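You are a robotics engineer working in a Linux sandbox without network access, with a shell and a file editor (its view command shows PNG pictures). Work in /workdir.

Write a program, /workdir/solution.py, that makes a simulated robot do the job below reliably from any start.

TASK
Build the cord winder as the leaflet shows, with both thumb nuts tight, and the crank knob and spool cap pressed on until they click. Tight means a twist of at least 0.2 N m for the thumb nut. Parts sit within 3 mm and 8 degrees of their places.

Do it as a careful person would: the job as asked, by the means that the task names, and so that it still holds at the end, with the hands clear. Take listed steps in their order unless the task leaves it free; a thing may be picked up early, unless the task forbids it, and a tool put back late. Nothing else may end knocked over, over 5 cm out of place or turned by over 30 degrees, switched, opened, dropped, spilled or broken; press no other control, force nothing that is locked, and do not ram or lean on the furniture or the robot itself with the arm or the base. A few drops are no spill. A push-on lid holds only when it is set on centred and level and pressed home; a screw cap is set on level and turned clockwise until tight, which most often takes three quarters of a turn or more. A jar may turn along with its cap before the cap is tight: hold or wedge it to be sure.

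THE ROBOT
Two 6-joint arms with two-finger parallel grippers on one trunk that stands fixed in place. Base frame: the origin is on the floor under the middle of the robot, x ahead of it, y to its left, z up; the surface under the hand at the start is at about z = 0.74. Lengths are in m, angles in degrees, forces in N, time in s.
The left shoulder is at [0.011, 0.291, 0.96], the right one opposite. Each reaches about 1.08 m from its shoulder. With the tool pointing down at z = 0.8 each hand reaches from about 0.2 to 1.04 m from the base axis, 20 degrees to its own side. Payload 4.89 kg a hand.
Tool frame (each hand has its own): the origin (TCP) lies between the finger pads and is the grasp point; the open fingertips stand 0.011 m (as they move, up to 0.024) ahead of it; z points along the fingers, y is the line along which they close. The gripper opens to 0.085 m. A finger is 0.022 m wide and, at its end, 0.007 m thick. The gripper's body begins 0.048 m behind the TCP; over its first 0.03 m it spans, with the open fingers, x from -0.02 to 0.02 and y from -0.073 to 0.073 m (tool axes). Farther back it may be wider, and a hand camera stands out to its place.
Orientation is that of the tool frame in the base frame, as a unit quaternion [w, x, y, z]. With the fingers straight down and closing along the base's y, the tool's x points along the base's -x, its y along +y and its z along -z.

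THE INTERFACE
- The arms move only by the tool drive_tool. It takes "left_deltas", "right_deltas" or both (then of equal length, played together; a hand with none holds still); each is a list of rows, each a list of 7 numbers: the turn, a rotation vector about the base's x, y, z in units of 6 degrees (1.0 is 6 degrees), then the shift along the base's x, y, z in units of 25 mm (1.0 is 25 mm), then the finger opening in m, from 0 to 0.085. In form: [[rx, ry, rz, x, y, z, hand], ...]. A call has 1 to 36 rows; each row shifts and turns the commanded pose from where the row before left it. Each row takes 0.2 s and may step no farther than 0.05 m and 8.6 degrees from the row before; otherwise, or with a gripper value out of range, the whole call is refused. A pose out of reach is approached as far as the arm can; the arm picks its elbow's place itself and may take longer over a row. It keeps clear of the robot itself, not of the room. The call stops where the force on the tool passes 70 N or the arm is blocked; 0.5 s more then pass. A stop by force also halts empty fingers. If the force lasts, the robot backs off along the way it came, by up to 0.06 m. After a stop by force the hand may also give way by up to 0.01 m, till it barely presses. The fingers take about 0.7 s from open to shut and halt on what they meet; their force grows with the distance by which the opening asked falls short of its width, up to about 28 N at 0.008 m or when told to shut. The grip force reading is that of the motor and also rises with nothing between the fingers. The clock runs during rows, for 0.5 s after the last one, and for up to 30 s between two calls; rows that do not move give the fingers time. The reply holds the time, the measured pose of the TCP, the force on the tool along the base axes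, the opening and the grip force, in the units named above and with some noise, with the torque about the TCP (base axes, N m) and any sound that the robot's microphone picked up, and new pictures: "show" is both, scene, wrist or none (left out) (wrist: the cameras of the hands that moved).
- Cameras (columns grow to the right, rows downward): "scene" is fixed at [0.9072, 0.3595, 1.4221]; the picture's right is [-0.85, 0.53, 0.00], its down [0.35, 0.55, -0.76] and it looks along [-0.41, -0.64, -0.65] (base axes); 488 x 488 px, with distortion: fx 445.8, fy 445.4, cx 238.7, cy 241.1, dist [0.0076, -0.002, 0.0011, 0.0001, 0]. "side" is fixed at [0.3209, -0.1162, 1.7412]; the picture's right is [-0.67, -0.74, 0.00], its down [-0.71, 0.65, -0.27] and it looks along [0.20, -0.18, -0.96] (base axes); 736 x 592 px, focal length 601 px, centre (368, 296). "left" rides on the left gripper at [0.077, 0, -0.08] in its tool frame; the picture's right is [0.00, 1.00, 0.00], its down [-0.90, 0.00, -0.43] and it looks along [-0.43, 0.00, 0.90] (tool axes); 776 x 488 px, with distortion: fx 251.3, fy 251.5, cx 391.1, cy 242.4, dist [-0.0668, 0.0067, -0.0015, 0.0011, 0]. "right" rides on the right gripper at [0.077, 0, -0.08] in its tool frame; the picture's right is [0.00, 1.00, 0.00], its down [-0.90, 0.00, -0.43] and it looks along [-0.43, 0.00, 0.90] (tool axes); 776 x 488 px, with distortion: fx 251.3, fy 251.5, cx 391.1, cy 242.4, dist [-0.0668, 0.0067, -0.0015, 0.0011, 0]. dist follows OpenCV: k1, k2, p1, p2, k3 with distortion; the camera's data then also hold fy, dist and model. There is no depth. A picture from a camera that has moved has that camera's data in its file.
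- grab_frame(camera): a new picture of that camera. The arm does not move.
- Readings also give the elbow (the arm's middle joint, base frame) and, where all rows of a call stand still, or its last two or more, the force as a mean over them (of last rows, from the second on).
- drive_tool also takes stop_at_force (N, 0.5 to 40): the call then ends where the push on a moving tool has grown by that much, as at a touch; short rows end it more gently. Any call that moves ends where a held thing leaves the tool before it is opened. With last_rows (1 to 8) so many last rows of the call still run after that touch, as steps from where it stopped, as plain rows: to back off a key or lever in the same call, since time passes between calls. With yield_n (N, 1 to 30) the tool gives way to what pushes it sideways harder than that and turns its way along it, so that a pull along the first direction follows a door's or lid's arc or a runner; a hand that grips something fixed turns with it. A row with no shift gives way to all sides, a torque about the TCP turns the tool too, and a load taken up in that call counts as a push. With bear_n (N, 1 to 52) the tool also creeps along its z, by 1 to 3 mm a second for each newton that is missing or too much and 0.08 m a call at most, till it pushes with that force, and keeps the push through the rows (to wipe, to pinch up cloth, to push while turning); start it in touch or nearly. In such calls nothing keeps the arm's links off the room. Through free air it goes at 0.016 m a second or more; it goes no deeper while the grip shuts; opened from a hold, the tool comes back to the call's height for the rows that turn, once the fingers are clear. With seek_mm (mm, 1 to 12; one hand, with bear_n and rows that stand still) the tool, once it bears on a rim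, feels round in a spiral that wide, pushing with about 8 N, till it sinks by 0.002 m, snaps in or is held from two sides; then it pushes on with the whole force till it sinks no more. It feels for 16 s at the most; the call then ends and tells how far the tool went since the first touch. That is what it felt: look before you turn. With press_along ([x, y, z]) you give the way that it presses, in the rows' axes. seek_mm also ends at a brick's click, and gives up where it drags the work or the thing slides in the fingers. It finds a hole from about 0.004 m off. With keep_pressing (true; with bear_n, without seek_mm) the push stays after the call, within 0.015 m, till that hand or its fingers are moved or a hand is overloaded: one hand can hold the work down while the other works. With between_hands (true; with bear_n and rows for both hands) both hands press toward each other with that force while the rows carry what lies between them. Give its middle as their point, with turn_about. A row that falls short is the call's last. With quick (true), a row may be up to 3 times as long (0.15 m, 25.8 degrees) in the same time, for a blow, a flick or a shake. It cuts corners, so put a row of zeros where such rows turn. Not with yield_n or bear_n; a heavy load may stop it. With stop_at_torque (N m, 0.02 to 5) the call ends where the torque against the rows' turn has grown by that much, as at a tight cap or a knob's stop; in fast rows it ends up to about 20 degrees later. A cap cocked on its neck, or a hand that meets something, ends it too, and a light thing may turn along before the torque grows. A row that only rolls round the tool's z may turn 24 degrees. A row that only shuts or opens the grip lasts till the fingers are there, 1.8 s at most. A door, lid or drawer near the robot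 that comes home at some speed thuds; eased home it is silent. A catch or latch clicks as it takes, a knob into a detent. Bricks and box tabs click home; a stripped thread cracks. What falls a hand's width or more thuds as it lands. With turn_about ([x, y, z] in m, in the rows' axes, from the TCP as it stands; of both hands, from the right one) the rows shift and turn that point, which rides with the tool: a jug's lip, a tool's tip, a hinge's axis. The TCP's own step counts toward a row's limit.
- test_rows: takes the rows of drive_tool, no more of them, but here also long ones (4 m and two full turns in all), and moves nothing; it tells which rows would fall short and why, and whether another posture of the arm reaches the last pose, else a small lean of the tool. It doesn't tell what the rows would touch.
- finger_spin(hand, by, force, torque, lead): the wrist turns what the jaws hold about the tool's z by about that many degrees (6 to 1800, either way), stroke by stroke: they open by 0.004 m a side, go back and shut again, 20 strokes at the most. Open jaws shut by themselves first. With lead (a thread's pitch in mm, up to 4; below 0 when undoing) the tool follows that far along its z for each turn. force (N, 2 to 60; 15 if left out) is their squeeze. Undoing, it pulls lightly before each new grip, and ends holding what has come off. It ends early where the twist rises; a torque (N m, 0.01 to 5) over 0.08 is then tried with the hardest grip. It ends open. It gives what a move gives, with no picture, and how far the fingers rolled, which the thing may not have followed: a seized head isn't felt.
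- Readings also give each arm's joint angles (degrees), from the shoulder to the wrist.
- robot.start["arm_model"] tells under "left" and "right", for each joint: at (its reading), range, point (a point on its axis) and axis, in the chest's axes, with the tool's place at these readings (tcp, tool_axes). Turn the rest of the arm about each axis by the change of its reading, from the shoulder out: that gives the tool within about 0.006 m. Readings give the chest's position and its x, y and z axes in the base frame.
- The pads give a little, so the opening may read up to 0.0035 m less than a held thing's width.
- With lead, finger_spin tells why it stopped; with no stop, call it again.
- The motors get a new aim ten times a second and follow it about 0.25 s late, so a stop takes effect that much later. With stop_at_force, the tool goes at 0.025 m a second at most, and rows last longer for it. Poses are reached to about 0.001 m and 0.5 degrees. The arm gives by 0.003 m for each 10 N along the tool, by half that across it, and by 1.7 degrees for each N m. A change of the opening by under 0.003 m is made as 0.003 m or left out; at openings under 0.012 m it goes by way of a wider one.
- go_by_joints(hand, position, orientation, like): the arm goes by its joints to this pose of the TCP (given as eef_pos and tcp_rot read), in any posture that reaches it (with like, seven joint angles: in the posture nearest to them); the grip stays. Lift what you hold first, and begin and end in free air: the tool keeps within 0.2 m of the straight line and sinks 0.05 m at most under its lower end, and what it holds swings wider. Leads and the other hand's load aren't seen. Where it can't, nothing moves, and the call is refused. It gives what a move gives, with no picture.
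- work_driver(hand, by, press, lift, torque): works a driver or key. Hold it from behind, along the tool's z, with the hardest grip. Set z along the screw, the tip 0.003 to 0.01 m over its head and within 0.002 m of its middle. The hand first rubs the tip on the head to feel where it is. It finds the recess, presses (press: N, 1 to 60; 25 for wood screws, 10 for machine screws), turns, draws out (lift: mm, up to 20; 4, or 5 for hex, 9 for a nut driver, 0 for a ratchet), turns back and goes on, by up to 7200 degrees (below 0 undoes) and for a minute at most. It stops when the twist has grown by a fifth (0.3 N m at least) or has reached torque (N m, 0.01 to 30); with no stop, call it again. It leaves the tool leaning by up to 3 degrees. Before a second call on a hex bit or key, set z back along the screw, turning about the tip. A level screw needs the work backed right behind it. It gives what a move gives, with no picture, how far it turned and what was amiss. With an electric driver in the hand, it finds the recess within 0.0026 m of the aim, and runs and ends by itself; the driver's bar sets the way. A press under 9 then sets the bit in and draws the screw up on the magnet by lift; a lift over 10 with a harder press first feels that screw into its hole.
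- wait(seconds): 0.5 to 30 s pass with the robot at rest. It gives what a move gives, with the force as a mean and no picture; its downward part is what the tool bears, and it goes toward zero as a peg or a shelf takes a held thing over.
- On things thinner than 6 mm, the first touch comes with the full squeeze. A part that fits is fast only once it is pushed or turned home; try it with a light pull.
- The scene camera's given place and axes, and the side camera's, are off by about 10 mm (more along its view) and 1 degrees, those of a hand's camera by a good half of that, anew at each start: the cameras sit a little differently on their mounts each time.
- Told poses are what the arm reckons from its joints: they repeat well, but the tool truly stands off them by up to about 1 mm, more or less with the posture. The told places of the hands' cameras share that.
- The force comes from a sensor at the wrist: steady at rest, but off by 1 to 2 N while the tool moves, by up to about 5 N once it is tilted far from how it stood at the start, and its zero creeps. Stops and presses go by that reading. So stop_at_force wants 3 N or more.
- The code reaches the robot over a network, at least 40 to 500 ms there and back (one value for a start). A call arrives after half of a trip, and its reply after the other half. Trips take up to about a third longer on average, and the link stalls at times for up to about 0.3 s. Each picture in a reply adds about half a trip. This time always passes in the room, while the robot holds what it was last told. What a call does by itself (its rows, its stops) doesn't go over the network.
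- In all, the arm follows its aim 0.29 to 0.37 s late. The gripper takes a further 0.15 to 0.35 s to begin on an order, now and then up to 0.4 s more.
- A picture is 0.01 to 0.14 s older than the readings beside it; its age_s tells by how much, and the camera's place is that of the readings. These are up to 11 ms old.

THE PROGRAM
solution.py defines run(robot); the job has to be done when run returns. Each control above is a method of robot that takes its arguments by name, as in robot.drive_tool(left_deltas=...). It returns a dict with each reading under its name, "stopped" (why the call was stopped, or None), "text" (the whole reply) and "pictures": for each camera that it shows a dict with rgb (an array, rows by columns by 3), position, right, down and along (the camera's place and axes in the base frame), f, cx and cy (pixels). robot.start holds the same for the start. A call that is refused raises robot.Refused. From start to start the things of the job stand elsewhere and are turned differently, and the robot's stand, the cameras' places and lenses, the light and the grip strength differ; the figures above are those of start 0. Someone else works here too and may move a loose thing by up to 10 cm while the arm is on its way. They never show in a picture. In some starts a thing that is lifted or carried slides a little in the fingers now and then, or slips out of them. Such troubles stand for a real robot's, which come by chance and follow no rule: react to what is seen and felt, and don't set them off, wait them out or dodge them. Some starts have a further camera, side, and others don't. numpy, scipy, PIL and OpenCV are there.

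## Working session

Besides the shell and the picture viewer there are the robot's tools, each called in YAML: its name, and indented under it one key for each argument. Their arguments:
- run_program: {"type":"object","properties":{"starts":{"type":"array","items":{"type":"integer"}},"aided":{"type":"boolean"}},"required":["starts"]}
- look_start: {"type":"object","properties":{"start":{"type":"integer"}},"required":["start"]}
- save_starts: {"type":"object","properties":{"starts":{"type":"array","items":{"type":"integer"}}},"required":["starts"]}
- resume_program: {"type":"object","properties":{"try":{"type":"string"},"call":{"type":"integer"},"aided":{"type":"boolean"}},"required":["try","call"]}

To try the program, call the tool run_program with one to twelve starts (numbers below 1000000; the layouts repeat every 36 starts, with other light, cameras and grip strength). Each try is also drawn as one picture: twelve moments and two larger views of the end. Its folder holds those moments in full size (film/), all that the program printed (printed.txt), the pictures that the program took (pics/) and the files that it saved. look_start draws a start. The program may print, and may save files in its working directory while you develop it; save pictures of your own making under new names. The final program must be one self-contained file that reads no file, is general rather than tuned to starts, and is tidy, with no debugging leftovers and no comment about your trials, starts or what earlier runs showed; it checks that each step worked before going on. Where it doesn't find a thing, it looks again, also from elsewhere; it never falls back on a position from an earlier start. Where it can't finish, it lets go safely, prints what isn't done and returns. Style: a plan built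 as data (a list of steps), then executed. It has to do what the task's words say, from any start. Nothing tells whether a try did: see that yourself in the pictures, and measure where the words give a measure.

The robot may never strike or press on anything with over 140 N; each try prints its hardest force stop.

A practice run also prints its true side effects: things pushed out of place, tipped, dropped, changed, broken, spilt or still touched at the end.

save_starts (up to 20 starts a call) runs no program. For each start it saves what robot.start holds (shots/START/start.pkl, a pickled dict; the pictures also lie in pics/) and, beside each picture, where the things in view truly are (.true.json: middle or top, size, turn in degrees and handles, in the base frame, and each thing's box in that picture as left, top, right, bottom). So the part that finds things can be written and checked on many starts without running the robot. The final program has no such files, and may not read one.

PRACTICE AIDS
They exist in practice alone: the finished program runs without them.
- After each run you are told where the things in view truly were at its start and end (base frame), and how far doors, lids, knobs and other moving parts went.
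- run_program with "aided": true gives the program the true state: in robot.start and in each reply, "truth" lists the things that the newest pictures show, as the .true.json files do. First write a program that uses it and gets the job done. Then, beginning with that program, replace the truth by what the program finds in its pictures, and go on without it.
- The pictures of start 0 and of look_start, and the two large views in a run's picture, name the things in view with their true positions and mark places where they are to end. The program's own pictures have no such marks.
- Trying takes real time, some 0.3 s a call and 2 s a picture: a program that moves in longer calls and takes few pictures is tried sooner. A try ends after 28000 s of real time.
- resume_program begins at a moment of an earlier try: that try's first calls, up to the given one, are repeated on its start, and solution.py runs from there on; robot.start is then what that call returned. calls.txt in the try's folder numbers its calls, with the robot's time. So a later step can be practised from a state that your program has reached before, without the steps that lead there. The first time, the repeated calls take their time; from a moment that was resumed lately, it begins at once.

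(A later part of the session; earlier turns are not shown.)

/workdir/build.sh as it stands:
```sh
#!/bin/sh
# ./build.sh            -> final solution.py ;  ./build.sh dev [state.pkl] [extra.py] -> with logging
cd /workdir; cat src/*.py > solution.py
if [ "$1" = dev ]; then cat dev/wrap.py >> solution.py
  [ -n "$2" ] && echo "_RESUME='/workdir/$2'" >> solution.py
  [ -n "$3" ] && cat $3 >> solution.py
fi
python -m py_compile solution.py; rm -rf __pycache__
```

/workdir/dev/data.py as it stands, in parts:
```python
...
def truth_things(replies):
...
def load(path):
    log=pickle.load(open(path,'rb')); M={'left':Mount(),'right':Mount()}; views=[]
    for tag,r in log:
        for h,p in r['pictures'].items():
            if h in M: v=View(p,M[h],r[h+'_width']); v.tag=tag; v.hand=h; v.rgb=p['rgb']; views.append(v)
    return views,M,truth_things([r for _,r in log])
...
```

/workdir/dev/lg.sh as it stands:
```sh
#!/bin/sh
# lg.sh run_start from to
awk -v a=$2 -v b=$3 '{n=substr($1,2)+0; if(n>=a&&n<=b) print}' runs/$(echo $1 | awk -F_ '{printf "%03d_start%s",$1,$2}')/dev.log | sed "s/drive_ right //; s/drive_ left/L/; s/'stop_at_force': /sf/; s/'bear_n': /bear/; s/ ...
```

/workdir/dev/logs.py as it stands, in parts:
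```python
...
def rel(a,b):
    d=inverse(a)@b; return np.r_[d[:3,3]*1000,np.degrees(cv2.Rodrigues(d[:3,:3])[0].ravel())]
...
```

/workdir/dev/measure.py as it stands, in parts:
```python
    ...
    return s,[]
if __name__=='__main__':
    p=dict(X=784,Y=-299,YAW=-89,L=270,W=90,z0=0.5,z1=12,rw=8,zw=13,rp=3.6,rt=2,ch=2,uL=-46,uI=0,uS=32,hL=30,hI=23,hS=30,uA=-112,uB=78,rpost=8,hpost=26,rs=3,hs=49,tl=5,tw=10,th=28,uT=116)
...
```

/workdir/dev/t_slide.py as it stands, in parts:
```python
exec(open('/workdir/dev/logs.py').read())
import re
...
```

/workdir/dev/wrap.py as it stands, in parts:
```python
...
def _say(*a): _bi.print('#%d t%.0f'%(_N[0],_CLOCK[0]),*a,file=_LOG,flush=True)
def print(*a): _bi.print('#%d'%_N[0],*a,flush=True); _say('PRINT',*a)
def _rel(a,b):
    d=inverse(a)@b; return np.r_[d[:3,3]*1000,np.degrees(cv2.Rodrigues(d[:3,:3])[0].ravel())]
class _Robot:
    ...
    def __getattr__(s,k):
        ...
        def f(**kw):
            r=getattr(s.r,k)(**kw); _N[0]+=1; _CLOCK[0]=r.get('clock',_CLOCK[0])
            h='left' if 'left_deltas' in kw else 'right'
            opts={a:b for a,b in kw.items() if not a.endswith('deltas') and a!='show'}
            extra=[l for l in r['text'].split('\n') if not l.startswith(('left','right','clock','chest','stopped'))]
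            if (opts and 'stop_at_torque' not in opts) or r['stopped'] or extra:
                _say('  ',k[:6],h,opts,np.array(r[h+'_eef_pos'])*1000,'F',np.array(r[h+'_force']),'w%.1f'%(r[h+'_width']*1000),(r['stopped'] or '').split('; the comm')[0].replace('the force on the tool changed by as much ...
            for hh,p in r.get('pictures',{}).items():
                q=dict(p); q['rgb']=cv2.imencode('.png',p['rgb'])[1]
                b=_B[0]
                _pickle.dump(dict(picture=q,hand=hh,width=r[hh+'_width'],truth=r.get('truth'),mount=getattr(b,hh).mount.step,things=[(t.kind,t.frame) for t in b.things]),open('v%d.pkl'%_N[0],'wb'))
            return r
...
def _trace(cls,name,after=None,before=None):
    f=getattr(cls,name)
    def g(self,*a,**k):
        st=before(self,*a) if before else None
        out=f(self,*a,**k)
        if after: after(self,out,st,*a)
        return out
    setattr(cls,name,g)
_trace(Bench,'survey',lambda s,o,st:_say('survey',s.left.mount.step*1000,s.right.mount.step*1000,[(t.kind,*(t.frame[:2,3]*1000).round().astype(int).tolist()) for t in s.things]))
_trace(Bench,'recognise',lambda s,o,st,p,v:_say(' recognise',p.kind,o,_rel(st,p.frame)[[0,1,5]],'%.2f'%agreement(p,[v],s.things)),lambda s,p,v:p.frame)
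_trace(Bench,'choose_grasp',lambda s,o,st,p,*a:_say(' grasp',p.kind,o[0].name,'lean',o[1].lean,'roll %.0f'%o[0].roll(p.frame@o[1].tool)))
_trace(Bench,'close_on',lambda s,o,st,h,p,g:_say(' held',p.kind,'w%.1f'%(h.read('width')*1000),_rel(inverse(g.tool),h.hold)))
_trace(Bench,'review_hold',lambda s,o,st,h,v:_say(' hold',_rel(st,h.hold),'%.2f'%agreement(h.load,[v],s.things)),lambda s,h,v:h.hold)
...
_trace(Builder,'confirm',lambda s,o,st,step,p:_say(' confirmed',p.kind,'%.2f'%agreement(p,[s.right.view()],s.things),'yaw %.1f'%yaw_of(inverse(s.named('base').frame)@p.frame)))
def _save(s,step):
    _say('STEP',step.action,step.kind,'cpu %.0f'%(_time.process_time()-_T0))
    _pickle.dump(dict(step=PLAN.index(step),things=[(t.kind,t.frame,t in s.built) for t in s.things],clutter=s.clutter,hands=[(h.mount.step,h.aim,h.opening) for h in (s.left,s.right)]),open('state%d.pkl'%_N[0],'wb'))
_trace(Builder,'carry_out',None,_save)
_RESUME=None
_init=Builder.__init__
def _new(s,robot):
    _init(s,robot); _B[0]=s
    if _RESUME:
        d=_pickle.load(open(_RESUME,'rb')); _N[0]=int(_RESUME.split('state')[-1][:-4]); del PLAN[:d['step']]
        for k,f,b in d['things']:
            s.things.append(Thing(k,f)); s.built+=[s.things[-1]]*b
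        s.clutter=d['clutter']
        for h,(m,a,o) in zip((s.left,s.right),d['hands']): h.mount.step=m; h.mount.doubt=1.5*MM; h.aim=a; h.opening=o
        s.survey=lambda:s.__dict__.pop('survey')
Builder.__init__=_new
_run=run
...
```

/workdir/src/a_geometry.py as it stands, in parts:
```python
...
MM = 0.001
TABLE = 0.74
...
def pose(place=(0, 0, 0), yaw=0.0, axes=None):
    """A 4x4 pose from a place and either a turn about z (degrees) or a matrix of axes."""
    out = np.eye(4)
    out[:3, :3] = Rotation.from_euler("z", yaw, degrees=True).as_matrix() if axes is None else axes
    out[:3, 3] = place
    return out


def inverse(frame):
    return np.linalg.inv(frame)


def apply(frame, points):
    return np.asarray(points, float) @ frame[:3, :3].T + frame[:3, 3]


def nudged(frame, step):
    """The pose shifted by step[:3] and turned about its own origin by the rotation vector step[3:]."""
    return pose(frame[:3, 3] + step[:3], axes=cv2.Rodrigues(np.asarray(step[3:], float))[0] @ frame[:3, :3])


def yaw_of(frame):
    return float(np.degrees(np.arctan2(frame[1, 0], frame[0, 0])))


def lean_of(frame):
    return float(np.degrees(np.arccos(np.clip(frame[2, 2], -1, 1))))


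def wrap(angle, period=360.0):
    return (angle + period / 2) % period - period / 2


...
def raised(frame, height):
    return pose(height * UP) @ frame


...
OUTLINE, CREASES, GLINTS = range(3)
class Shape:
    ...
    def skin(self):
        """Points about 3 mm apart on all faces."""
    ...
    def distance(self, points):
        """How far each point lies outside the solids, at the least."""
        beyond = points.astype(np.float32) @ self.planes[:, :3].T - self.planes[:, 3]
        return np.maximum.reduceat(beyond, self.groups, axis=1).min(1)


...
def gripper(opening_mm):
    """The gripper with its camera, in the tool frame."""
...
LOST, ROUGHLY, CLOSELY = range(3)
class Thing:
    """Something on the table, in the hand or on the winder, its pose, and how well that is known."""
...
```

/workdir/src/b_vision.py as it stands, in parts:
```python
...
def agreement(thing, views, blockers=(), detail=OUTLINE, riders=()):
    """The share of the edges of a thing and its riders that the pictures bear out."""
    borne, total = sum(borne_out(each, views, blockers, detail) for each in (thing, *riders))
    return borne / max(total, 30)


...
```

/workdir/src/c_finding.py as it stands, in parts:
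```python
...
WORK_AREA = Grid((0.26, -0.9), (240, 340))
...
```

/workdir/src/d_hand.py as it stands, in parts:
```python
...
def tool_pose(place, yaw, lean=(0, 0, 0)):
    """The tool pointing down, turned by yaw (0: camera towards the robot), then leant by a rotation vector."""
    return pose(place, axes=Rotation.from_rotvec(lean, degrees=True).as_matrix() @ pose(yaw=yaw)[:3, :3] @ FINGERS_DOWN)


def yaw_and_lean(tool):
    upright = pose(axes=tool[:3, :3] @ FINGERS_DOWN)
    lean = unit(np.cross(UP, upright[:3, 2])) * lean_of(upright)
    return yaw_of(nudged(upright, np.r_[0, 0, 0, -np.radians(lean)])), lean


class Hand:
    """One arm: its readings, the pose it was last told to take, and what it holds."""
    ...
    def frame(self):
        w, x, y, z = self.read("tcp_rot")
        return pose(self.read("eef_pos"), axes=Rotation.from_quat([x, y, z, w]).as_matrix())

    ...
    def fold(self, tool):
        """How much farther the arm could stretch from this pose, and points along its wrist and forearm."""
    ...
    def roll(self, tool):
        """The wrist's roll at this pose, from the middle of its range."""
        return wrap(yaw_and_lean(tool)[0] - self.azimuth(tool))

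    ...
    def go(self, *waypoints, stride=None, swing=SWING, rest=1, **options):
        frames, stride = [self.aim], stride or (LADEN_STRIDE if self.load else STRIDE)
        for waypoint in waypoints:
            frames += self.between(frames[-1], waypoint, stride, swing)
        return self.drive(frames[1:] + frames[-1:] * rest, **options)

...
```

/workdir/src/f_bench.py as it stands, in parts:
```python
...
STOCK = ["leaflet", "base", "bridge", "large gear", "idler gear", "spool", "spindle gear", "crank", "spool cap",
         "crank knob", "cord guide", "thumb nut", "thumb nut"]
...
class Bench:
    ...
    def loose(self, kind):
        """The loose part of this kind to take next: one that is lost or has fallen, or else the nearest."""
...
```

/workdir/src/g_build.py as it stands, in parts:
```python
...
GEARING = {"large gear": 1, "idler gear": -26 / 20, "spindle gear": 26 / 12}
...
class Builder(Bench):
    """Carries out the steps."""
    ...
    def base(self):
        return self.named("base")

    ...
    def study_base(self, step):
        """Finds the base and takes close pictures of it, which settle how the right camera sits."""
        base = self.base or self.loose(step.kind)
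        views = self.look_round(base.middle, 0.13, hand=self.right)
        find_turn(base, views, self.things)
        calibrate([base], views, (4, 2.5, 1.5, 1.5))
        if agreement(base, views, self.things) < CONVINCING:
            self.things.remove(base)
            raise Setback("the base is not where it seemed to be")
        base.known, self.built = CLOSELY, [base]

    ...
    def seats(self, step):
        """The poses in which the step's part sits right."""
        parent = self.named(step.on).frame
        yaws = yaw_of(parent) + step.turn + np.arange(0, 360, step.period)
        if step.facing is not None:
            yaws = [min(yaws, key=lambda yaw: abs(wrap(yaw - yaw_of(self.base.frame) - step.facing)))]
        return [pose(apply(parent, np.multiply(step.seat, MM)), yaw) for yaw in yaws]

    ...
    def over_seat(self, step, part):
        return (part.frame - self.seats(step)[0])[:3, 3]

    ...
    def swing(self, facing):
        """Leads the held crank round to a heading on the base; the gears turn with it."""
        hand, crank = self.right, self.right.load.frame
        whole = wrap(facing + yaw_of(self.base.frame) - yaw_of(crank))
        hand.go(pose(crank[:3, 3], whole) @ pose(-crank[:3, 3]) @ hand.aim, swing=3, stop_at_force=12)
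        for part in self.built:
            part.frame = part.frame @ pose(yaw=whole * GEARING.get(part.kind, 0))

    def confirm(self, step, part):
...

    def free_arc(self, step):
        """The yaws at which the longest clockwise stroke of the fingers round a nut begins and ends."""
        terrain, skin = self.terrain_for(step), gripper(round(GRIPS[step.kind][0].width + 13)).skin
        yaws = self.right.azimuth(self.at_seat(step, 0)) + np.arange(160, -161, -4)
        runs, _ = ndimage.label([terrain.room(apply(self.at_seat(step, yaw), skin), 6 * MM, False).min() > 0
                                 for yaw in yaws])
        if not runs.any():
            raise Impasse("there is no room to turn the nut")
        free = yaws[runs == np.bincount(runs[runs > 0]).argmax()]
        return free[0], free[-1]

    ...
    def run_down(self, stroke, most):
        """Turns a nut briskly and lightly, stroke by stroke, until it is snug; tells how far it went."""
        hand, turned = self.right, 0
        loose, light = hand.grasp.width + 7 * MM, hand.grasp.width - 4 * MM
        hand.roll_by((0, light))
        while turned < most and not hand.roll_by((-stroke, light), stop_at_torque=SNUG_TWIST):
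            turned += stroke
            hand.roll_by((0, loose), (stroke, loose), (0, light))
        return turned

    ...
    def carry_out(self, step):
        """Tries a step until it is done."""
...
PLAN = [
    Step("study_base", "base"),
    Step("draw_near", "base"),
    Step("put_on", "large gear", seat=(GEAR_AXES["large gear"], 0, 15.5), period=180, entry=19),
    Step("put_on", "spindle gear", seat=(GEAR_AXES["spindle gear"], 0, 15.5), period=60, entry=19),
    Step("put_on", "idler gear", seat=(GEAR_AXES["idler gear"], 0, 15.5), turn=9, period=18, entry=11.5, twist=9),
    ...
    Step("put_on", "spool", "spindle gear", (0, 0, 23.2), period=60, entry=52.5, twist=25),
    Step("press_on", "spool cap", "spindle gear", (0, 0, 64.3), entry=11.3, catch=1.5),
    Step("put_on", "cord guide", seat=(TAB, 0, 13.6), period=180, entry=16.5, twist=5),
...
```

```bash
cd /workdir && python - <<'E'
p='/workdir/src/g_build.py'; s=open(p).read()
s=s.replace("base = self.base or self.loose(step.kind)","base = self.loose(step.kind)")
s=s.replace('''        hand, crank = self.right, self.right.load.frame
        whole = wrap(facing + yaw_of(self.base.frame) - yaw_of(crank))
        hand.go(pose(crank[:3, 3], whole) @ pose(-crank[:3, 3]) @ hand.aim, swing=3, stop_at_force=12)
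        for part in self.built:
            part.frame = part.frame @ pose(yaw=whole * GEARING.get(part.kind, 0))
''','''        hand, start = self.right, self.right.load.frame
        turn = wrap(facing + yaw_of(self.base.frame) - yaw_of(start))
        hand.go(pose(start[:3, 3], turn) @ pose(-start[:3, 3]) @ hand.aim, swing=3, stop_at_force=12)
        turn = wrap(yaw_of(hand.load.frame) - yaw_of(start))
        for part in self.built:
            part.frame = part.frame @ pose(yaw=turn * GEARING.get(part.kind, 0))
''')
open(p,'w').write(s)

p='/workdir/dev/wrap.py'; s=open(p).read()
a=s.index("_trace(Bench,'survey'"); b=s.index("def _save(s,step)")
s=s[:a]+'''def _true(s,p):
    """error of a thing's middle against the newest truth"""
    T=[t for h in (s.left,s.right) for t in (h.reply.get('truth') or []) if {'winder base':'base','gear bridge':'bridge','empty spool':'spool'}.get(t['name'],t['name'])==p.kind]
    if not T: return ''
    t=min(T,key=lambda t:np.linalg.norm(t['centre']-p.middle)); return 'true%s tilt %d'%((t['centre']-p.middle)*1000,t['tilt'])
_SH=[0]
_try_out=try_out
def try_out(*a,**k):
    _SH[0]=_try_out(*a,**k); return _SH[0]
def _trace2(cls,name,say,before=None):
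    f=getattr(cls,name)
    def g(self,*a,**k):
        st=before(self,*a) if before else None
        try: out=f(self,*a,**k)
        except Setback: say(self,'SETBACK',st,*a); raise
        say(self,out,st,*a); return out
    setattr(cls,name,g)
_trace(Bench,'survey',lambda s,o,st:_say('survey',s.left.mount.step*1000,s.right.mount.step*1000,len(s.things),'missing',[k for k in set(STOCK) if sum(t.kind==k for t in s.things)<STOCK.count(k)]))
_trace2(Bench,'recognise',lambda s,o,st,p,v:_say(' recognise',p.kind,o or '',_rel(st,p.frame)[[0,1,5]],'%.2f'%agreement(p,[v],s.things)),lambda s,p,v:p.frame)
_trace(Bench,'choose_grasp',lambda s,o,st,p,*a:_say(' grasp',p.kind,o[0].name,'drawback %.0f lean %.0f roll %.0f'%(o[1].drawback,np.linalg.norm(yaw_and_lean(p.frame@o[1].tool)[1]),o[0].roll(p.frame@o[1].tool))))
_trace(Bench,'close_on',lambda s,o,st,h,p,g:_say(' held',p.kind,'w%.1f'%(h.read('width')*1000),_rel(inverse(g.tool),h.hold),'%.2f'%h.likeness))
_trace(Bench,'review_hold',lambda s,o,st,h,v:_say(' hold',o,_rel(st,h.hold),'%.2f'%agreement(h.load,[v],s.things,CREASES)),lambda s,h,v:h.hold)
_trace(Bench,'examine',lambda s,o,st,p,spot:_say(' examined',p.kind,spot*1000,'->',p.middle*1000,'lean %.0f agr %.2f'%(lean_of(p.frame),o),_true(s,p)))
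_trace(Bench,'put_down',lambda s,o,st,h:_say(' put down',st.kind,st.middle*1000,'lean %.0f known'%lean_of(st.frame),st.known),lambda s,h:h.load)
_trace(Builder,'fit_winder',lambda s,o,st,*a:_say(' base',_rel(st,s.base.frame)[[0,1,5]],'%.2f'%o),lambda s,*a:s.base.frame)
_trace(Builder,'study_base',lambda s,o,st,p:_say(' mount',s.right.mount.step*1000))
_trace(Builder,'lower',lambda s,o,st,p:_say(' lowered',min((_rel(f,s.right.load.frame) for f in s.seats(p)),key=lambda d:abs(d[5]))))
_trace(Builder,'wiggle',lambda s,o,st,*a:_say(' wiggle %.1f %.0f'%(a[0]*1000,a[1]),'sank %.1f'%((st-s.right.load.frame[2,3])*1000)),lambda s,*a:s.right.load.frame[2,3])
_trace(Builder,'free_arc',lambda s,o,st,p:_say(' arc',np.array(o)-yaw_of(s.base.frame)))
_trace(Builder,'run_down',lambda s,o,st,*a:_say(' ran down %.0f'%o))
_trace(Builder,'tighten',lambda s,o,st,*a:_say(' tight',o))
_trace(Builder,'thumb_home',lambda s,o,st,*a:_say(' thumb',o,'clicked',s.right.clicked))
_trace2(Builder,'confirm',lambda s,o,st,step,p:_say(' confirmed',o or '',p.kind,'%.2f'%_SH[0],s.over_seat(step,p)*1000,'yaw %.1f'%yaw_of(inverse(s.base.frame)@p.frame)))
_trace2(Builder,'inspect',lambda s,o,st,step:_say(' inspected',o or ''))
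'''+s[b:]
s=s.replace('''if (opts and 'stop_at_torque' not in opts) or r['stopped'] or extra:''','''if (opts and opts.get('stop_at_torque',1)>.1) or r['stopped'] or extra:''')
s=s.replace(''''w%.1f'%(r[h+'_width']*1000),''',''''w%.1f'%(r[h+'_width']*1000),'Tz %.3f'%r[h+'_wrist_torque'][2] if 'stop_at_torque' in opts else '',''')
s=s.replace("things=[(t.kind,t.frame,t in s.built) for t in s.things]","things=[(t.kind,t.frame,t in s.built,t.known) for t in s.things],order=[s.things.index(t) for t in s.built]")
s=s.replace('''        for k,f,b in d['things']:
            s.things.append(Thing(k,f)); s.built+=[s.things[-1]]*b
''','''        for k,f,b,kn in d['things']:
            s.things.append(Thing(k,f)); s.things[-1].known=kn
        s.built=[s.things[i] for i in d['order']]
''').replace("        s.survey=lambda:s.__dict__.pop('survey')\n","")
s=s.replace('''_trace(Builder,'carry_out',None,_save)''','''_trace(Builder,'carry_out',None,_save)
_carry=Builder.carry_out
def _c(s,step):
    try: return _carry(s,step)
    except Impasse: raise
    except Exception: _say(_tb.format_exc()); _bi.print('CRASH',_tb.format_exc()[-600:]); raise
Builder.carry_out=_c''')
s=s.replace("things=[(t.kind,t.frame) for t in b.things]),open('v%d","things=[(t.kind,t.frame) for t in b.things],built=[b.things.index(t) for t in b.built]),open('v%d")
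open(p,'w').write(s)
E
cat > dev/t_plan.py <<'E'
# kinematic stand-in: runs the whole plan on a layout without vision, checking reach, roll and collisions
exec(open('/workdir/dev/logs.py').read())
import io,contextlib
from collections import Counter
def layout(n):
    T=[]
    for f in glob.glob('/workdir/shots/%d/pics/*.true.json'%n): T+=json.load(open(f))['things']
    th=truth_things([{'truth':T}]); cl=np.zeros(WORK_AREA.counts,bool)
    for f in ('/workdir/runs/005_start%d/stock.pkl'%n,'/workdir/dev/stock/%d.pkl'%n):
        if os.path.exists(f):
            s,cl=pickle.load(open(f,'rb')); return [Thing(k,fr) for k,fr in s],cl
    return th,cl
class FV:
    def __init__(s,t): s.tool=t
G=globals(); G['fit']=G['find_turn']=G['calibrate']=G['find']=lambda *a,**k:None; G['agreement']=lambda *a,**k:1
def _try(thing,frames,*a,**k):
    if len(frames)<20: thing.frame=frames[0]
    elif len(frames)==36: thing.frame=frames[16]
    else: return 0
    return 1
G['try_out']=_try
Hand.frame=property(lambda s:s.__dict__.get('aim',np.eye(4)))
def fake(n,change=None,steps=None,verbose=False):
    things,cl=layout(n); start=pickle.load(open('/workdir/shots/%d/start.pkl'%n,'rb'))
    class Rb: pass
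    Rb.start=start; b=Builder(Rb); b.things,b.clutter=things,cl; b.notes=[]; b.rows=0
    b.survey=lambda:None
    b.hunt=lambda p:(setattr(p,'known',CLOSELY),b.log.append('/hunt'))
    if change: change(b)
    def patch(h):
        h.aim=tool_pose((0.36,0.52*h.side,1.05),0) if h.side>0 else tool_pose((.69,-.36,1.05),0)
        def read(key):
            if key=='width': return h.grasp.width if h.load else h.fw
            return np.zeros(3)
        h.read=read; h.fw=0
        def drive(frames,**o):
            other=[t for t in b.things if t is not h.load]
            for f in frames[::-1]:
                b.rows+=1
                sl,arm=h.fold(f)
                if not 0<sl<.62: b.notes.append('%s reach %.0f %s'%(b.now,sl*1000,h.name))
                if abs(h.roll(f))>168: b.notes.append('%s roll'%b.now)
                body=apply(f,gripper(round(max(h.opening,h.grasp.width if h.load else 0)/MM)).skin[::7])
                if body[:,2].min()<TABLE: b.notes.append('%s hits table %.0f'%(b.now,(body[:,2].min()-TABLE)*1000))
                for t in other:
                    if np.linalg.norm(t.middle-f[:3,3])>t.shape.radius+(.5 if t.kind=="leaflet" else .16): continue
                    if h.opening==0 and not h.load: continue
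                    d=t.shape.distance(apply(inverse(t.frame),body)).min(); da=t.shape.distance(apply(inverse(t.frame),arm)).min()
                    if d<(1 if t.kind!='leaflet' else 8)*MM and t is not b.target: b.notes.append('%s hits %s %.0f'%(b.now,t.kind,d*1000))
                    if da<.058: b.notes.append('%s arm hits %s %.0f'%(b.now,t.kind,da*1000))
                    if h.load and t not in b.built and not o:
                        d=t.shape.distance(apply(inverse(t.frame)@f@h.hold,h.load.shape.skin[::9])).min()
                        if d<MM: b.notes.append('%s load hits %s %.0f'%(b.now,t.kind,d*1000))
            h.aim=frames[-1]
            if h.load: h.load.frame=h.aim@h.hold
            return 'torque' if 'stop_at_torque' in o else None
        h.drive=drive; h.view=lambda:FV(h.aim)
        def feel(depth,force=4,stride=0):
            if h.load and b.mode=='seat': drive([raised(h.aim,b.step.catch*MM-b.over_seat(b.step,h.load)[2])],x=1); h.clicked=b.step.kind=='spool cap'
            elif h.load and force<10: drive([raised(h.aim,max(TABLE-apply(h.load.frame,h.load.shape.corners)[:,2].min(),TABLE+.0002-apply(h.aim,gripper(round(h.grasp.width/MM)).corners)[:,2].min()))],x=1)
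            elif not h.load: drive([raised(h.aim,-.02)],x=1)
            return True
        h.feel_down=feel
        def roll_by(*st,**o):
            for turn,op in st:
                h.opening=op; drive([nudged(h.aim,np.radians([0,0,0,0,0,t])) for t in np.linspace(0,turn,6)])
            return 'x'
        h.roll_by=roll_by; h.take=lambda r:r
    patch(b.left); patch(b.right); b.target=None
    def wrapm(name,pre=None,post=None):
        f=getattr(b,name)
        def g(*a):
            if pre: pre(*a)
            o=f(*a)
            if post: post(o,*a)
            return o
        setattr(b,name,g)
    def pre_close(h,p,g):
        h.fw=g.width; b.target=p
        if g.drawback or p.kind=='base': b.log.append('%s/%s lean%d db%d'%(p.kind,h.name[0].upper(),np.linalg.norm(yaw_and_lean(p.frame@g.tool)[1]),g.drawback))
    wrapm('close_on',pre_close); wrapm('lower',lambda s:setattr(b,'mode','seat'),lambda o,s:setattr(b,'mode',''))
    wrapm('free_arc',None,lambda o,s:b.log.append('arc%d'%(o[0]-o[1])))
    rd=b.run_down; b.run_down=lambda s,m:rd(s,m)+2000
    base0=b.base.frame
    b.mode=''; b.log=[]
    out=io.StringIO(); t0=time.time()
    with contextlib.redirect_stdout(out):
        for step in steps or PLAN:
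            b.now,b.step=step.kind,step
            try: b.carry_out(step)
            except Impasse as e: b.notes.append('FAILED %s %s'%(step.kind,e)); break
    worst={}
    for x in b.notes:
        w=x.split(); key=' '.join(t for t in w if not t.lstrip('-').isdigit()); val=[int(t) for t in w if t.lstrip('-').isdigit()]
        worst[key]=min(worst.get(key,999),val[0] if val else 0)
    moved=rel(base0,b.base.frame)[[0,1,5]]
    print(n,len(things),'rows',b.rows,'%.0fs'%(time.time()-t0),b.log,worst or '',dict(Counter(out.getvalue().splitlines())) or '',moved if np.abs(moved).max()>1 else '',flush=True)
    return b
if __name__=='__main__':
    for n in map(int,sys.argv[1:]): fake(n)
E
export OMP_NUM_THREADS=1 OPENBLAS_NUM_THREADS=1; ./build.sh dev; timeout 500 python dev/t_plan.py 0 2 3
```

```text
0 12 rows 1188 16s ['arc320', 'arc99'] {'idler gear hits table': 0, 'spool hits table': -1}  
2 13 rows 1650 32s ['base/L lean9 db13', 'spindle gear/R lean9 db11', 'idler gear/L lean20 db19', 'arc320', 'arc104', 'thumb nut/L lean39 db18'] {'idler gear hits table': 0, 'spool hits table': -1}  [ 35.4 -14.7  19.5]
3 12 rows 1337 21s ['spindle gear/L lean0 db11', 'arc320', 'arc100', 'thumb nut/R lean9 db11'] {'idler gear hits table': 0, 'spool hits table': -1}  
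```

```bash
cd /workdir && sed -i 's/max(h.opening,h.grasp.width if h.load else 0)/max(h.opening,h.grasp.width if h.load else h.fw)/' dev/t_plan.py && export OMP_NUM_THREADS=1 OPENBLAS_NUM_THREADS=1; (python dev/t_plan.py $(seq 0 2 35) > /tmp/p0.txt 2>&1 & python dev/t_plan.py $(seq 1 2 35) > /tmp/p1.txt 2>&1; wait); cat /tmp/p0.txt /tmp/p1.txt | sort -n | sed "s/'arc320', //; s/'//g; s/rows //"
```

```text
0 12 1188 16s [arc99]   
1 13 1298 21s [large gear/L lean29 db17, arc100]   
2 13 1650 34s [base/L lean9 db13, spindle gear/R lean9 db11, idler gear/L lean20 db19, arc104, thumb nut/L lean39 db18]   [ 35.4 -14.7  19.5]
3 12 1337 23s [spindle gear/L lean0 db11, arc100, thumb nut/R lean9 db11]   
4 12 1311 16s [idler gear/L lean9 db17, arc100]   
5 12 1259 18s [arc100, thumb nut/L lean0 db11]   
6 13 1282 17s [spindle gear/L lean29 db17, arc100]   
7 12 1272 17s [idler gear/L lean0 db13, arc100]   
8 12 1235 20s [large gear/R lean9 db11, arc100]   
9 13 1148 15s [arc100]   
10 12 1159 16s [arc104]   
11 13 1186 15s [arc100]   
12 12 1191 14s [arc100]   
13 12 1327 17s [arc104, thumb nut/L lean0 db11]   
14 13 1312 20s [spindle gear/R lean9 db11, arc100]   
15 12 1272 16s [arc103, thumb nut/R lean9 db11]   
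16 12 1236 15s [arc100, crank/R lean9 db11]   
17 12 1298 17s [idler gear/L lean0 db13, arc104]   
18 12 1393 20s [thumb nut/L lean0 db11, arc100, thumb nut/L lean9 db13]   
19 12 1354 21s [thumb nut/R lean9 db11, arc100, thumb nut/L lean19 db15]   
20 12 1285 21s [large gear/L lean0 db13, arc104]   
21 13 1442 23s [spindle gear/L lean29 db17, arc100, thumb nut/L lean0 db11, crank knob/R lean20 db12]   
22 13 1354 20s [arc100, thumb nut/L lean9 db13, spool cap/R lean20 db14]   
23 12 1504 25s [large gear/L lean9 db13, idler gear/L lean0 db13, arc104, thumb nut/L lean0 db11]   
24 13 1463 25s [large gear/L lean0 db13, arc104, thumb nut/L lean9 db13, crank knob/R lean9 db11]   
25 13 1511 23s [large gear/L lean45 db19, idler gear/R lean20 db17, arc100, thumb nut/L lean20 db15]   
26 13 1194 15s [arc104]   
27 12 1194 16s [arc99]   
28 13 1443 26s [large gear/R lean9 db11, idler gear/R lean20 db17, thumb nut/R lean9 db11, arc100, thumb nut/L lean39 db18]   
29 12 1303 16s [idler gear/L lean0 db13, arc104]   
30 12 1240 16s [idler gear/L lean9 db17, arc104]   
31 12 1184 17s [arc104, thumb nut/R lean9 db11]   
32 13 1381 19s [arc100, thumb nut/L lean9 db13, spool/R lean20 db12]   
33 13 1338 18s [arc100, thumb nut/L lean0 db11]   
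34 12 1356 22s [large gear/R lean0 db11, idler gear/L lean0 db13, arc100]   
35 12 1226 21s [large gear/R lean9 db11, arc100]   
```

```bash
cd /workdir && cp -r src bak/src_017 && ./build.sh dev
```

```text
(no output)
```

run_program:
  starts: [2,14]
  aided: true

```text
start 2: the program ran to its end; ended at 1676 s after 460 calls; force stops 0; side effects: none; picture: runs/017_start2/film.png
truly, at the start (base frame, m): winder base middle [0.889, -0.08, 0.764], turned -101.0 degrees; large gear middle [0.742, -0.184, 0.758], turned 141.0 degrees; idler gear middle [0.97, 0.125, 0.745], turned -49.0 degrees; spindle gear middle [0.783, 0.139, 0.778], turned -164.0 degrees; gear bridge middle [0.607, -0.332, 0.745], turned -140.0 degrees; crank middle [0.806, -0.398, 0.755], turned 2.0 degrees; empty spool middle [0.938, -0.307, 0.76], turned 90.0 degrees; cord guide middle [0.834, -0.343, 0.766], turned -37.0 degrees; thumb nut middle [1.034, 0.027, 0.747], turned -166.0 degrees; thumb nut middle [0.73, -0.067, 0.747], turned -164.0 degrees; crank knob middle [0.855, -0.493, 0.754], turned 68.0 degrees; spool cap middle [0.683, -0.5, 0.747], turned -96.0 degrees; blue lock plunger middle [0.775, 0.295, 0.756], turned -108.0 degrees; green lock plunger middle [0.755, 0.365, 0.756], turned -84.0 degrees; yellow lock plunger middle [0.855, 0.29, 0.756], turned -75.0 degrees
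truly, at the end (base frame, m): winder base middle [0.859, -0.107, 0.764], turned -87.0 degrees; large gear middle [0.856, -0.059, 0.774], turned 37.0 degrees; idler gear middle [0.859, -0.106, 0.76], turned -24.0 degrees; spindle gear middle [0.861, -0.139, 0.793], turned -148.0 degrees; gear bridge middle [0.859, -0.089, 0.772], turned -87.0 degrees; crank middle [0.855, -0.042, 0.794], turned 94.0 degrees; empty spool middle [0.861, -0.139, 0.799], turned 151.0 degrees; cord guide middle [0.865, -0.221, 0.78], turned -88.0 degrees; thumb nut middle [0.863, -0.183, 0.784], turned -66.0 degrees; thumb nut middle [0.853, 0.004, 0.784], turned -95.0 degrees; crank knob middle [0.854, -0.022, 0.806], turned 91.0 degrees; spool cap middle [0.861, -0.139, 0.828], turned -78.0 degrees
#169 Setback: the thumb nut does not find its seat.
#201 Setback: no hand can get at the thumb nut.
#236 Setback: no hand can get at the thumb nut.
#269 Setback: no hand can get at the thumb nut.
#458 The cord winder is built.

start 14: the program ran to its end; ended at 1038 s after 340 calls; force stops 0; side effects: none; picture: runs/017_start14/film.png
truly, at the start (base frame, m): winder base middle [0.685, -0.313, 0.764], turned 177.0 degrees; large gear middle [0.618, -0.126, 0.758], turned 76.0 degrees; idler gear middle [0.641, -0.043, 0.745], turned -144.0 degrees; spindle gear middle [0.832, 0.085, 0.778], turned -176.0 degrees; gear bridge middle [0.665, -0.503, 0.745], turned 9.0 degrees; crank middle [0.608, -0.579, 0.755], turned 9.0 degrees; empty spool middle [0.822, -0.425, 0.76], turned 104.0 degrees; cord guide middle [0.667, -0.721, 0.766], turned -6.0 degrees; thumb nut middle [0.701, -0.189, 0.747], turned 43.0 degrees; thumb nut middle [0.773, 0.118, 0.747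], turned 173.0 degrees; crank knob middle [0.784, -0.658, 0.754], turned -55.0 degrees; spool cap middle [0.6, -0.404, 0.747], turned -48.0 degrees; blue lock plunger middle [0.675, 0.245, 0.756], turned -108.0 degrees; yellow lock plunger middle [0.755, 0.24, 0.756], turned -75.0 degrees; green lock plunger middle [0.655, 0.315, 0.756], turned -84.0 degrees; white lock plunger middle [0.735, 0.315, 0.756], turned -80.0 degrees
truly, at the end (base frame, m): winder base middle [0.684, -0.313, 0.764], turned 177.0 degrees; large gear middle [0.73, -0.316, 0.774], turned 52.0 degrees; idler gear middle [0.684, -0.313, 0.76], turned 115.0 degrees; spindle gear middle [0.652, -0.311, 0.793], turned 178.0 degrees; gear bridge middle [0.701, -0.314, 0.772], turned 177.0 degrees; crank middle [0.747, -0.317, 0.794], turned -5.0 degrees; empty spool middle [0.651, -0.311, 0.799], turned 58.0 degrees; cord guide middle [0.569, -0.307, 0.78], turned -2.0 degrees; thumb nut middle [0.795, -0.319, 0.784], turned 121.0 degrees; thumb nut middle [0.607, -0.309, 0.784], turned 77.0 degrees; crank knob middle [0.768, -0.319, 0.806], turned 4.0 degrees; spool cap middle [0.652, -0.311, 0.828], turned -31.0 degrees; nest plate middle [0.628, 0.505, 0.747], turned -92.0 degrees
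#61 Setback: the idler gear is not where it was.
#97 Setback: the bridge does not find its seat.
#121 Setback: the bridge does not find its seat.
#145 Setback: the bridge does not find its seat.
#338 The cord winder is built.
```

```bash
cd /workdir && dev/lg.sh 17_2 0 60 150 | grep -v -E "hold True|base \[" | head -48; echo ...; dev/lg.sh 17_2 140 330 170 | grep -v -E "hold True"
```

```text
#0 t0 STEP study_base base cpu 0
#14 t34 survey [ 3. 8.1 -0.3 -0.6 -3.9 -1.3] [ 1.2 6.4 -4.3 -15.4 -0.7 9.1] 13 missing []
#17 t68 mount [ -0.3 6.6 -3.6 -14.1 3.5 -0. ]
#17 t68 STEP draw_near base cpu 22
#18 t70 grasp base left drawback 13 lean 10 roll -46
#20 t83 grasp base left drawback 13 lean 10 roll -36
#22 t93 L {sf6} [909.2 32.7 779.7] F [-1.3 -0.2 -0.3] w41.3 
#23 t95 held base w17.6 [ 1.3 0.9 2.4 0.2 -0. -0.2] 0.28
#24 t100 L {sf25} [850.6 5.2 780.5] F [ 1.6 10.4 -0.5] w17.9 
#29 t121 STEP put_on large gear cpu 31
#29 t121 grasp large gear right drawback 0 lean 0 roll -26
#30 t127 recognise large gear [ 0.3 -0.5 14.4] 0.53
#30 t127 grasp large gear right drawback 0 lean 0 roll 38
#31 t131 recognise large gear [-0.3 0.3 0.1] 0.57
#32 t135 {sf6} [ 740.8 -184. 775.4] F [-0.4 0.1 0.8] w41.6 
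#33 t137 held large gear w17.9 [ 0.5 0.7 0. -0.2 0.1 0.2] 0.49
#37 t146 {sf4} [855.5 -59.7 806.8] F [ 0.5 -0.6 0.3] w17.9 row 6: force 
#38 t150 {bear4} [855.8 -59.2 797.1] F [ 2. -2.2 1.2] w17.9 
#38 t150 wiggle 0.5 0 sank 9.7
#39 t152 {sf4} [855.6 -59.6 791.1] F [ 1.5 -0.9 1.4] w17.9 row 7: force 
#40 t154 {bear4} [855.6 -59.6 791. ] F [ 0.2 -0.7 3.6] w17.9 
#40 t154 lowered [ 0.7 0.7 0. 0.2 -0.2 0.2]
#43 t158 confirmed large gear 0.61 [-0.3 0.6 1.6] yaw 0.7
#43 t158 STEP put_on spindle gear cpu 34
#44 t160 grasp spindle gear right drawback 11 lean 10 roll -55
#45 t166 recognise spindle gear [ 0.7 0.2 30.2] 0.54
#45 t166 grasp spindle gear right drawback 11 lean 10 roll -55
#46 t171 recognise spindle gear [ 0.2 0.4 -0.3] 0.58
#47 t175 {sf6} [780.3 140.9 776.6] F [ 0.4 -0.3 0.6] w40.0 
#48 t176 held spindle gear w16.0 [ 1.3 -0.3 -0.1 -0.1 -0.1 0.1] 0.53
#51 t184 {sf3} [705.4 71.3 776.7] F [-0.2 0.2 1.7] w16.0 row 9: force 
#53 t187 put down spindle gear [709.9 70.3 777.8] lean 0 known 1
#53 t187 grasp spindle gear right drawback 0 lean 0 roll 12
#54 t190 recognise spindle gear [-1.1 1.1 0.1] 0.50
#54 t190 grasp spindle gear right drawback 0 lean 0 roll 32
#55 t193 recognise spindle gear [-0.1 -0.1 0.1] 0.52
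#56 t197 {sf6} [708.4 70.7 775.2] F [-0.1 0.4 0.9] w40.0 
#57 t199 held spindle gear w16.0 [-0.1 0.6 0.1 -0.3 0. 0.6] 0.53
...
#141 t446 {'stop_at_torque': 0.28} [853.4 4. 802.2] F [-0.5 -1.3 0.9] w25.3 Tz -0.180 row 8: the torque grew by the amount asked 
#142 t448 tight True
#142 t448 STEP screw_on thumb nut cpu 49
#143 t449 arc [229.6 129.6]
#143 t449 grasp thumb nut left drawback 19 lean 40 roll 6
#145 t461 recognise thumb nut [ 0.6 1.1 -4.3] 0.50
#145 t461 grasp thumb nut left drawback 19 lean 40 roll -34
#146 t465 recognise thumb nut [ 0.9 0.9 -0.5] 0.42
#147 t468 L {sf6} [1028.5 34.7 766. ] F [-2.2 -1.3 -0.2] w49.3 
#148 t470 held thumb nut w25.9 [ 0. 2.3 2.5 -0.1 -0.1 -0.1] 0.43
#151 t481 L {sf3} [704.1 42.5 766.7] F [-1.5 -1.5 0.9] w25.9 row 9 (left hand): force 
#153 t484 put down thumb nut [710.6 39.3 747.6] lean 0 known 1
#153 t484 grasp thumb nut right drawback 0 lean 0 roll 44
#155 t494 recognise thumb nut [ 0.1 -2.2 4.2] 0.77
#155 t494 grasp thumb nut right drawback 0 lean 0 roll 39
#156 t496 recognise thumb nut [ 0. 0.2 -0. ] 0.70
#157 t500 {sf6} [710.6 37.1 766.1] F [ 0.4 -0.5 1.5] w49.3 
#158 t502 held thumb nut w25.3 [-0.2 0.1 -0.1 0. -0.1 0. ] 0.39
#159 t508 base [ 0.6 1.1 -0.2] 0.28
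#160 t509 base [ 0.1 -0.1 0.1] 0.31
#162 t513 {sf4} [ 867.7 -183.4 814.4] F [-0.2 -0.7 2.2] w24.8 row 6: force 
#163 t517 {bear4} [ 867.3 -183.4 814.4] F [0.7 0. 3.7] w24.8 
#163 t517 wiggle 0.5 0 sank 0.0
#164 t518 {sf4} [ 867.3 -183.4 814.4] F [ 0.9 -0.4 2.6] w24.8 row 3: force 
#165 t522 {bear4} [ 867. -183.6 814.4] F [ 1.1 -0.8 3.8] w24.8 
#165 t522 wiggle 1.1 0 sank 0.0
#166 t523 {sf4} [ 867. -183.6 814.4] F [ 0.9 -0.8 1.8] w24.8 row 3: force 
#167 t528 {bear4} [ 867.4 -184. 814.4] F [-1. -1.6 3.8] w24.8 
#167 t528 wiggle 1.7 0 sank -0.0
#168 t529 {sf4} [ 867.4 -184. 814.4] F [ 0.5 -0.8 1.6] w24.8 row 4: force 
#169 t533 {bear4} [ 867.5 -183.7 814.4] F [ 0.9 -1.2 3.7] w24.8 
#169 t533 wiggle 2.3 0 sank 0.0
#169 t533 PRINT Setback: the thumb nut does not find its seat.
#170 t537 {} [ 740.7 -259.3 788.2] F [ 0.1 -0.4 2.1] w0.0 row 17: the held thing left the tool 
#175 t553 base [-0.7 -2.6 0.1] 0.75
#175 t553 arc [229.6 129.6]
#181 t578 examined thumb nut [ 746. -266. 746.] -> [ 745.2 -266.9 750.9] lean 41 agr 0.38 true[ 0.8 -0.1 0.1] tilt 42
#198 t642 examined thumb nut [850. 6. 788.] -> [854.3 2.1 788.4] lean 94 agr 0.42 true[-1.3 1.9 -4.4] tilt 0
#201 t664 examined thumb nut [ 842. -106. 758.] -> [ 868.4 -128.8 762.1] lean 92 agr 0.44 true[-15.4 132.8 21.9] tilt 0
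#201 t664 PRINT Setback: no hand can get at the thumb nut.
#202 t677 arc [229.6 129.6]
#208 t701 examined thumb nut [ 746. -270. 746.] -> [ 745.3 -266.4 750.9] lean 41 agr 0.42 true[ 0.7 -0.6 0.1] tilt 42
#212 t731 examined thumb nut [1142. 2. 746.] -> [1098.3 29.3 750.4] lean 88 agr 0.14 true[-245.3 -25.3 33.6] tilt 0
#216 t762 examined thumb nut [1110. -2. 764.] -> [1079. 29.8 766.6] lean 82 agr 0.13 true[-226. -25.8 17.4] tilt 0
#219 t784 examined thumb nut [1186. -2. 746.] -> [1137.8 -1.5 752.7] lean 90 agr 0.04 true[-284.8 5.5 31.3] tilt 0
#236 t847 examined thumb nut [ 842. -106. 758.] -> [ 866.6 -135.8 763.9] lean 83 agr 0.42 true[-13.6 139.8 20.1] tilt 0
#236 t847 PRINT Setback: no hand can get at the thumb nut.
#237 t860 arc [229.6 129.6]
#243 t884 examined thumb nut [ 746. -270. 746.] -> [ 745. -266.6 750.9] lean 41 agr 0.38 true[ 1. -0.4 0.1] tilt 42
#246 t909 examined thumb nut [1142. -2. 746.] -> [1098.6 30.7 752.7] lean 90 agr 0.25 true[-245.6 -26.7 31.3] tilt 0
#249 t932 examined thumb nut [1110. -14. 782.] -> [1084.8 32.2 750.9] lean 41 agr 0.24 true[-231.8 -28.2 33.1] tilt 0
#252 t955 examined thumb nut [1078. -22. 806.] -> [1087.1 38.1 748.4] lean 36 agr 0.37 true[-234.1 -34.1 35.6] tilt 0
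#269 t1018 examined thumb nut [850. 6. 788.] -> [852.5 5.7 786.1] lean 138 agr 0.44 true[ 0.5 -1.7 -2.1] tilt 0
#269 t1018 PRINT Setback: no hand can get at the thumb nut.
#270 t1032 arc [229.6 129.6]
#276 t1056 examined thumb nut [ 746. -270. 746.] -> [ 744.8 -266.7 750.9] lean 41 agr 0.37 true[ 1.2 -0.3 0.1] tilt 42
#280 t1086 examined thumb nut [1118. 14. 746.] -> [1100. 80.1 754.6] lean 142 agr 0.18 true[-247. -76.1 29.4] tilt 0
#283 t1107 examined thumb nut [1082. 30. 776.] -> [1101.2 85.5 754.2] lean 142 agr 0.18 true[-248.2 -81.5 29.8] tilt 0
#286 t1131 examined thumb nut [1086. 74. 836.] -> [1098.6 72.3 760.7] lean 141 agr 0.19 true[-245.6 -68.3 23.3] tilt 0
#303 t1195 examined thumb nut [854. 10. 782.] -> [846.4 32.7 752.7] lean 101 agr 0.13 true[ 6.6 -28.7 31.3] tilt 0
#306 t1219 examined thumb nut [842. 282. 776.] -> [855. 290.7 762.1] lean 15 agr 0.23 true[ -2. -286.7 21.9] tilt 0
#310 t1250 examined thumb nut [ 842. -106. 758.] -> [ 865.1 -123.9 761.8] lean 41 agr 0.21 true[-12.1 127.9 22.2] tilt 0
#314 t1279 examined thumb nut [854. 314. 758.] -> [855.2 290.4 761.8] lean 18 agr 0.24 true[ -2.2 -286.4 22.2] tilt 0
#314 t1279 grasp thumb nut right drawback 13 lean 20 roll 113
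#316 t1301 recognise thumb nut [-0.7 0.3 0.1] 0.47
#316 t1301 grasp thumb nut right drawback 13 lean 30 roll 106
#317 t1304 recognise thumb nut [-0.1 -0.2 -0.7] 0.68
#318 t1308 {sf6} [ 747.2 -275.5 769.8] F [0.7 0.2 2.7] w49.3 
#319 t1310 held thumb nut w25.3 [ 0.8 -1. -1.7 -0. -0.2 -0. ] 0.41
#322 t1316 {sf3} [ 739.2 -255. 767.8] F [ 0.7 -1.2 1.7] w25.3 row 9: force 
#324 t1319 put down thumb nut [ 739.8 -260.1 747.6] lean 0 known 1
#324 t1319 grasp thumb nut right drawback 0 lean 0 roll 88
#325 t1322 recognise thumb nut [-0.4 -0.4 -3.9] 0.74
#325 t1322 grasp thumb nut right drawback 0 lean 0 roll 84
#326 t1324 recognise thumb nut [ 0.2 -0.1 -0. ] 0.70
#327 t1328 {sf6} [ 740. -259.5 766. ] F [ 0.8 -0.7 1.8] w49.3 
#328 t1330 held thumb nut w25.9 [ 0.3 0. -0. -0.1 0.2 0.1] 0.55
#329 t1334 base [ 0.6 -0.6 -0.1] 0.63
#330 t1336 base [-0.1 -0.6 0. ] 0.62
```

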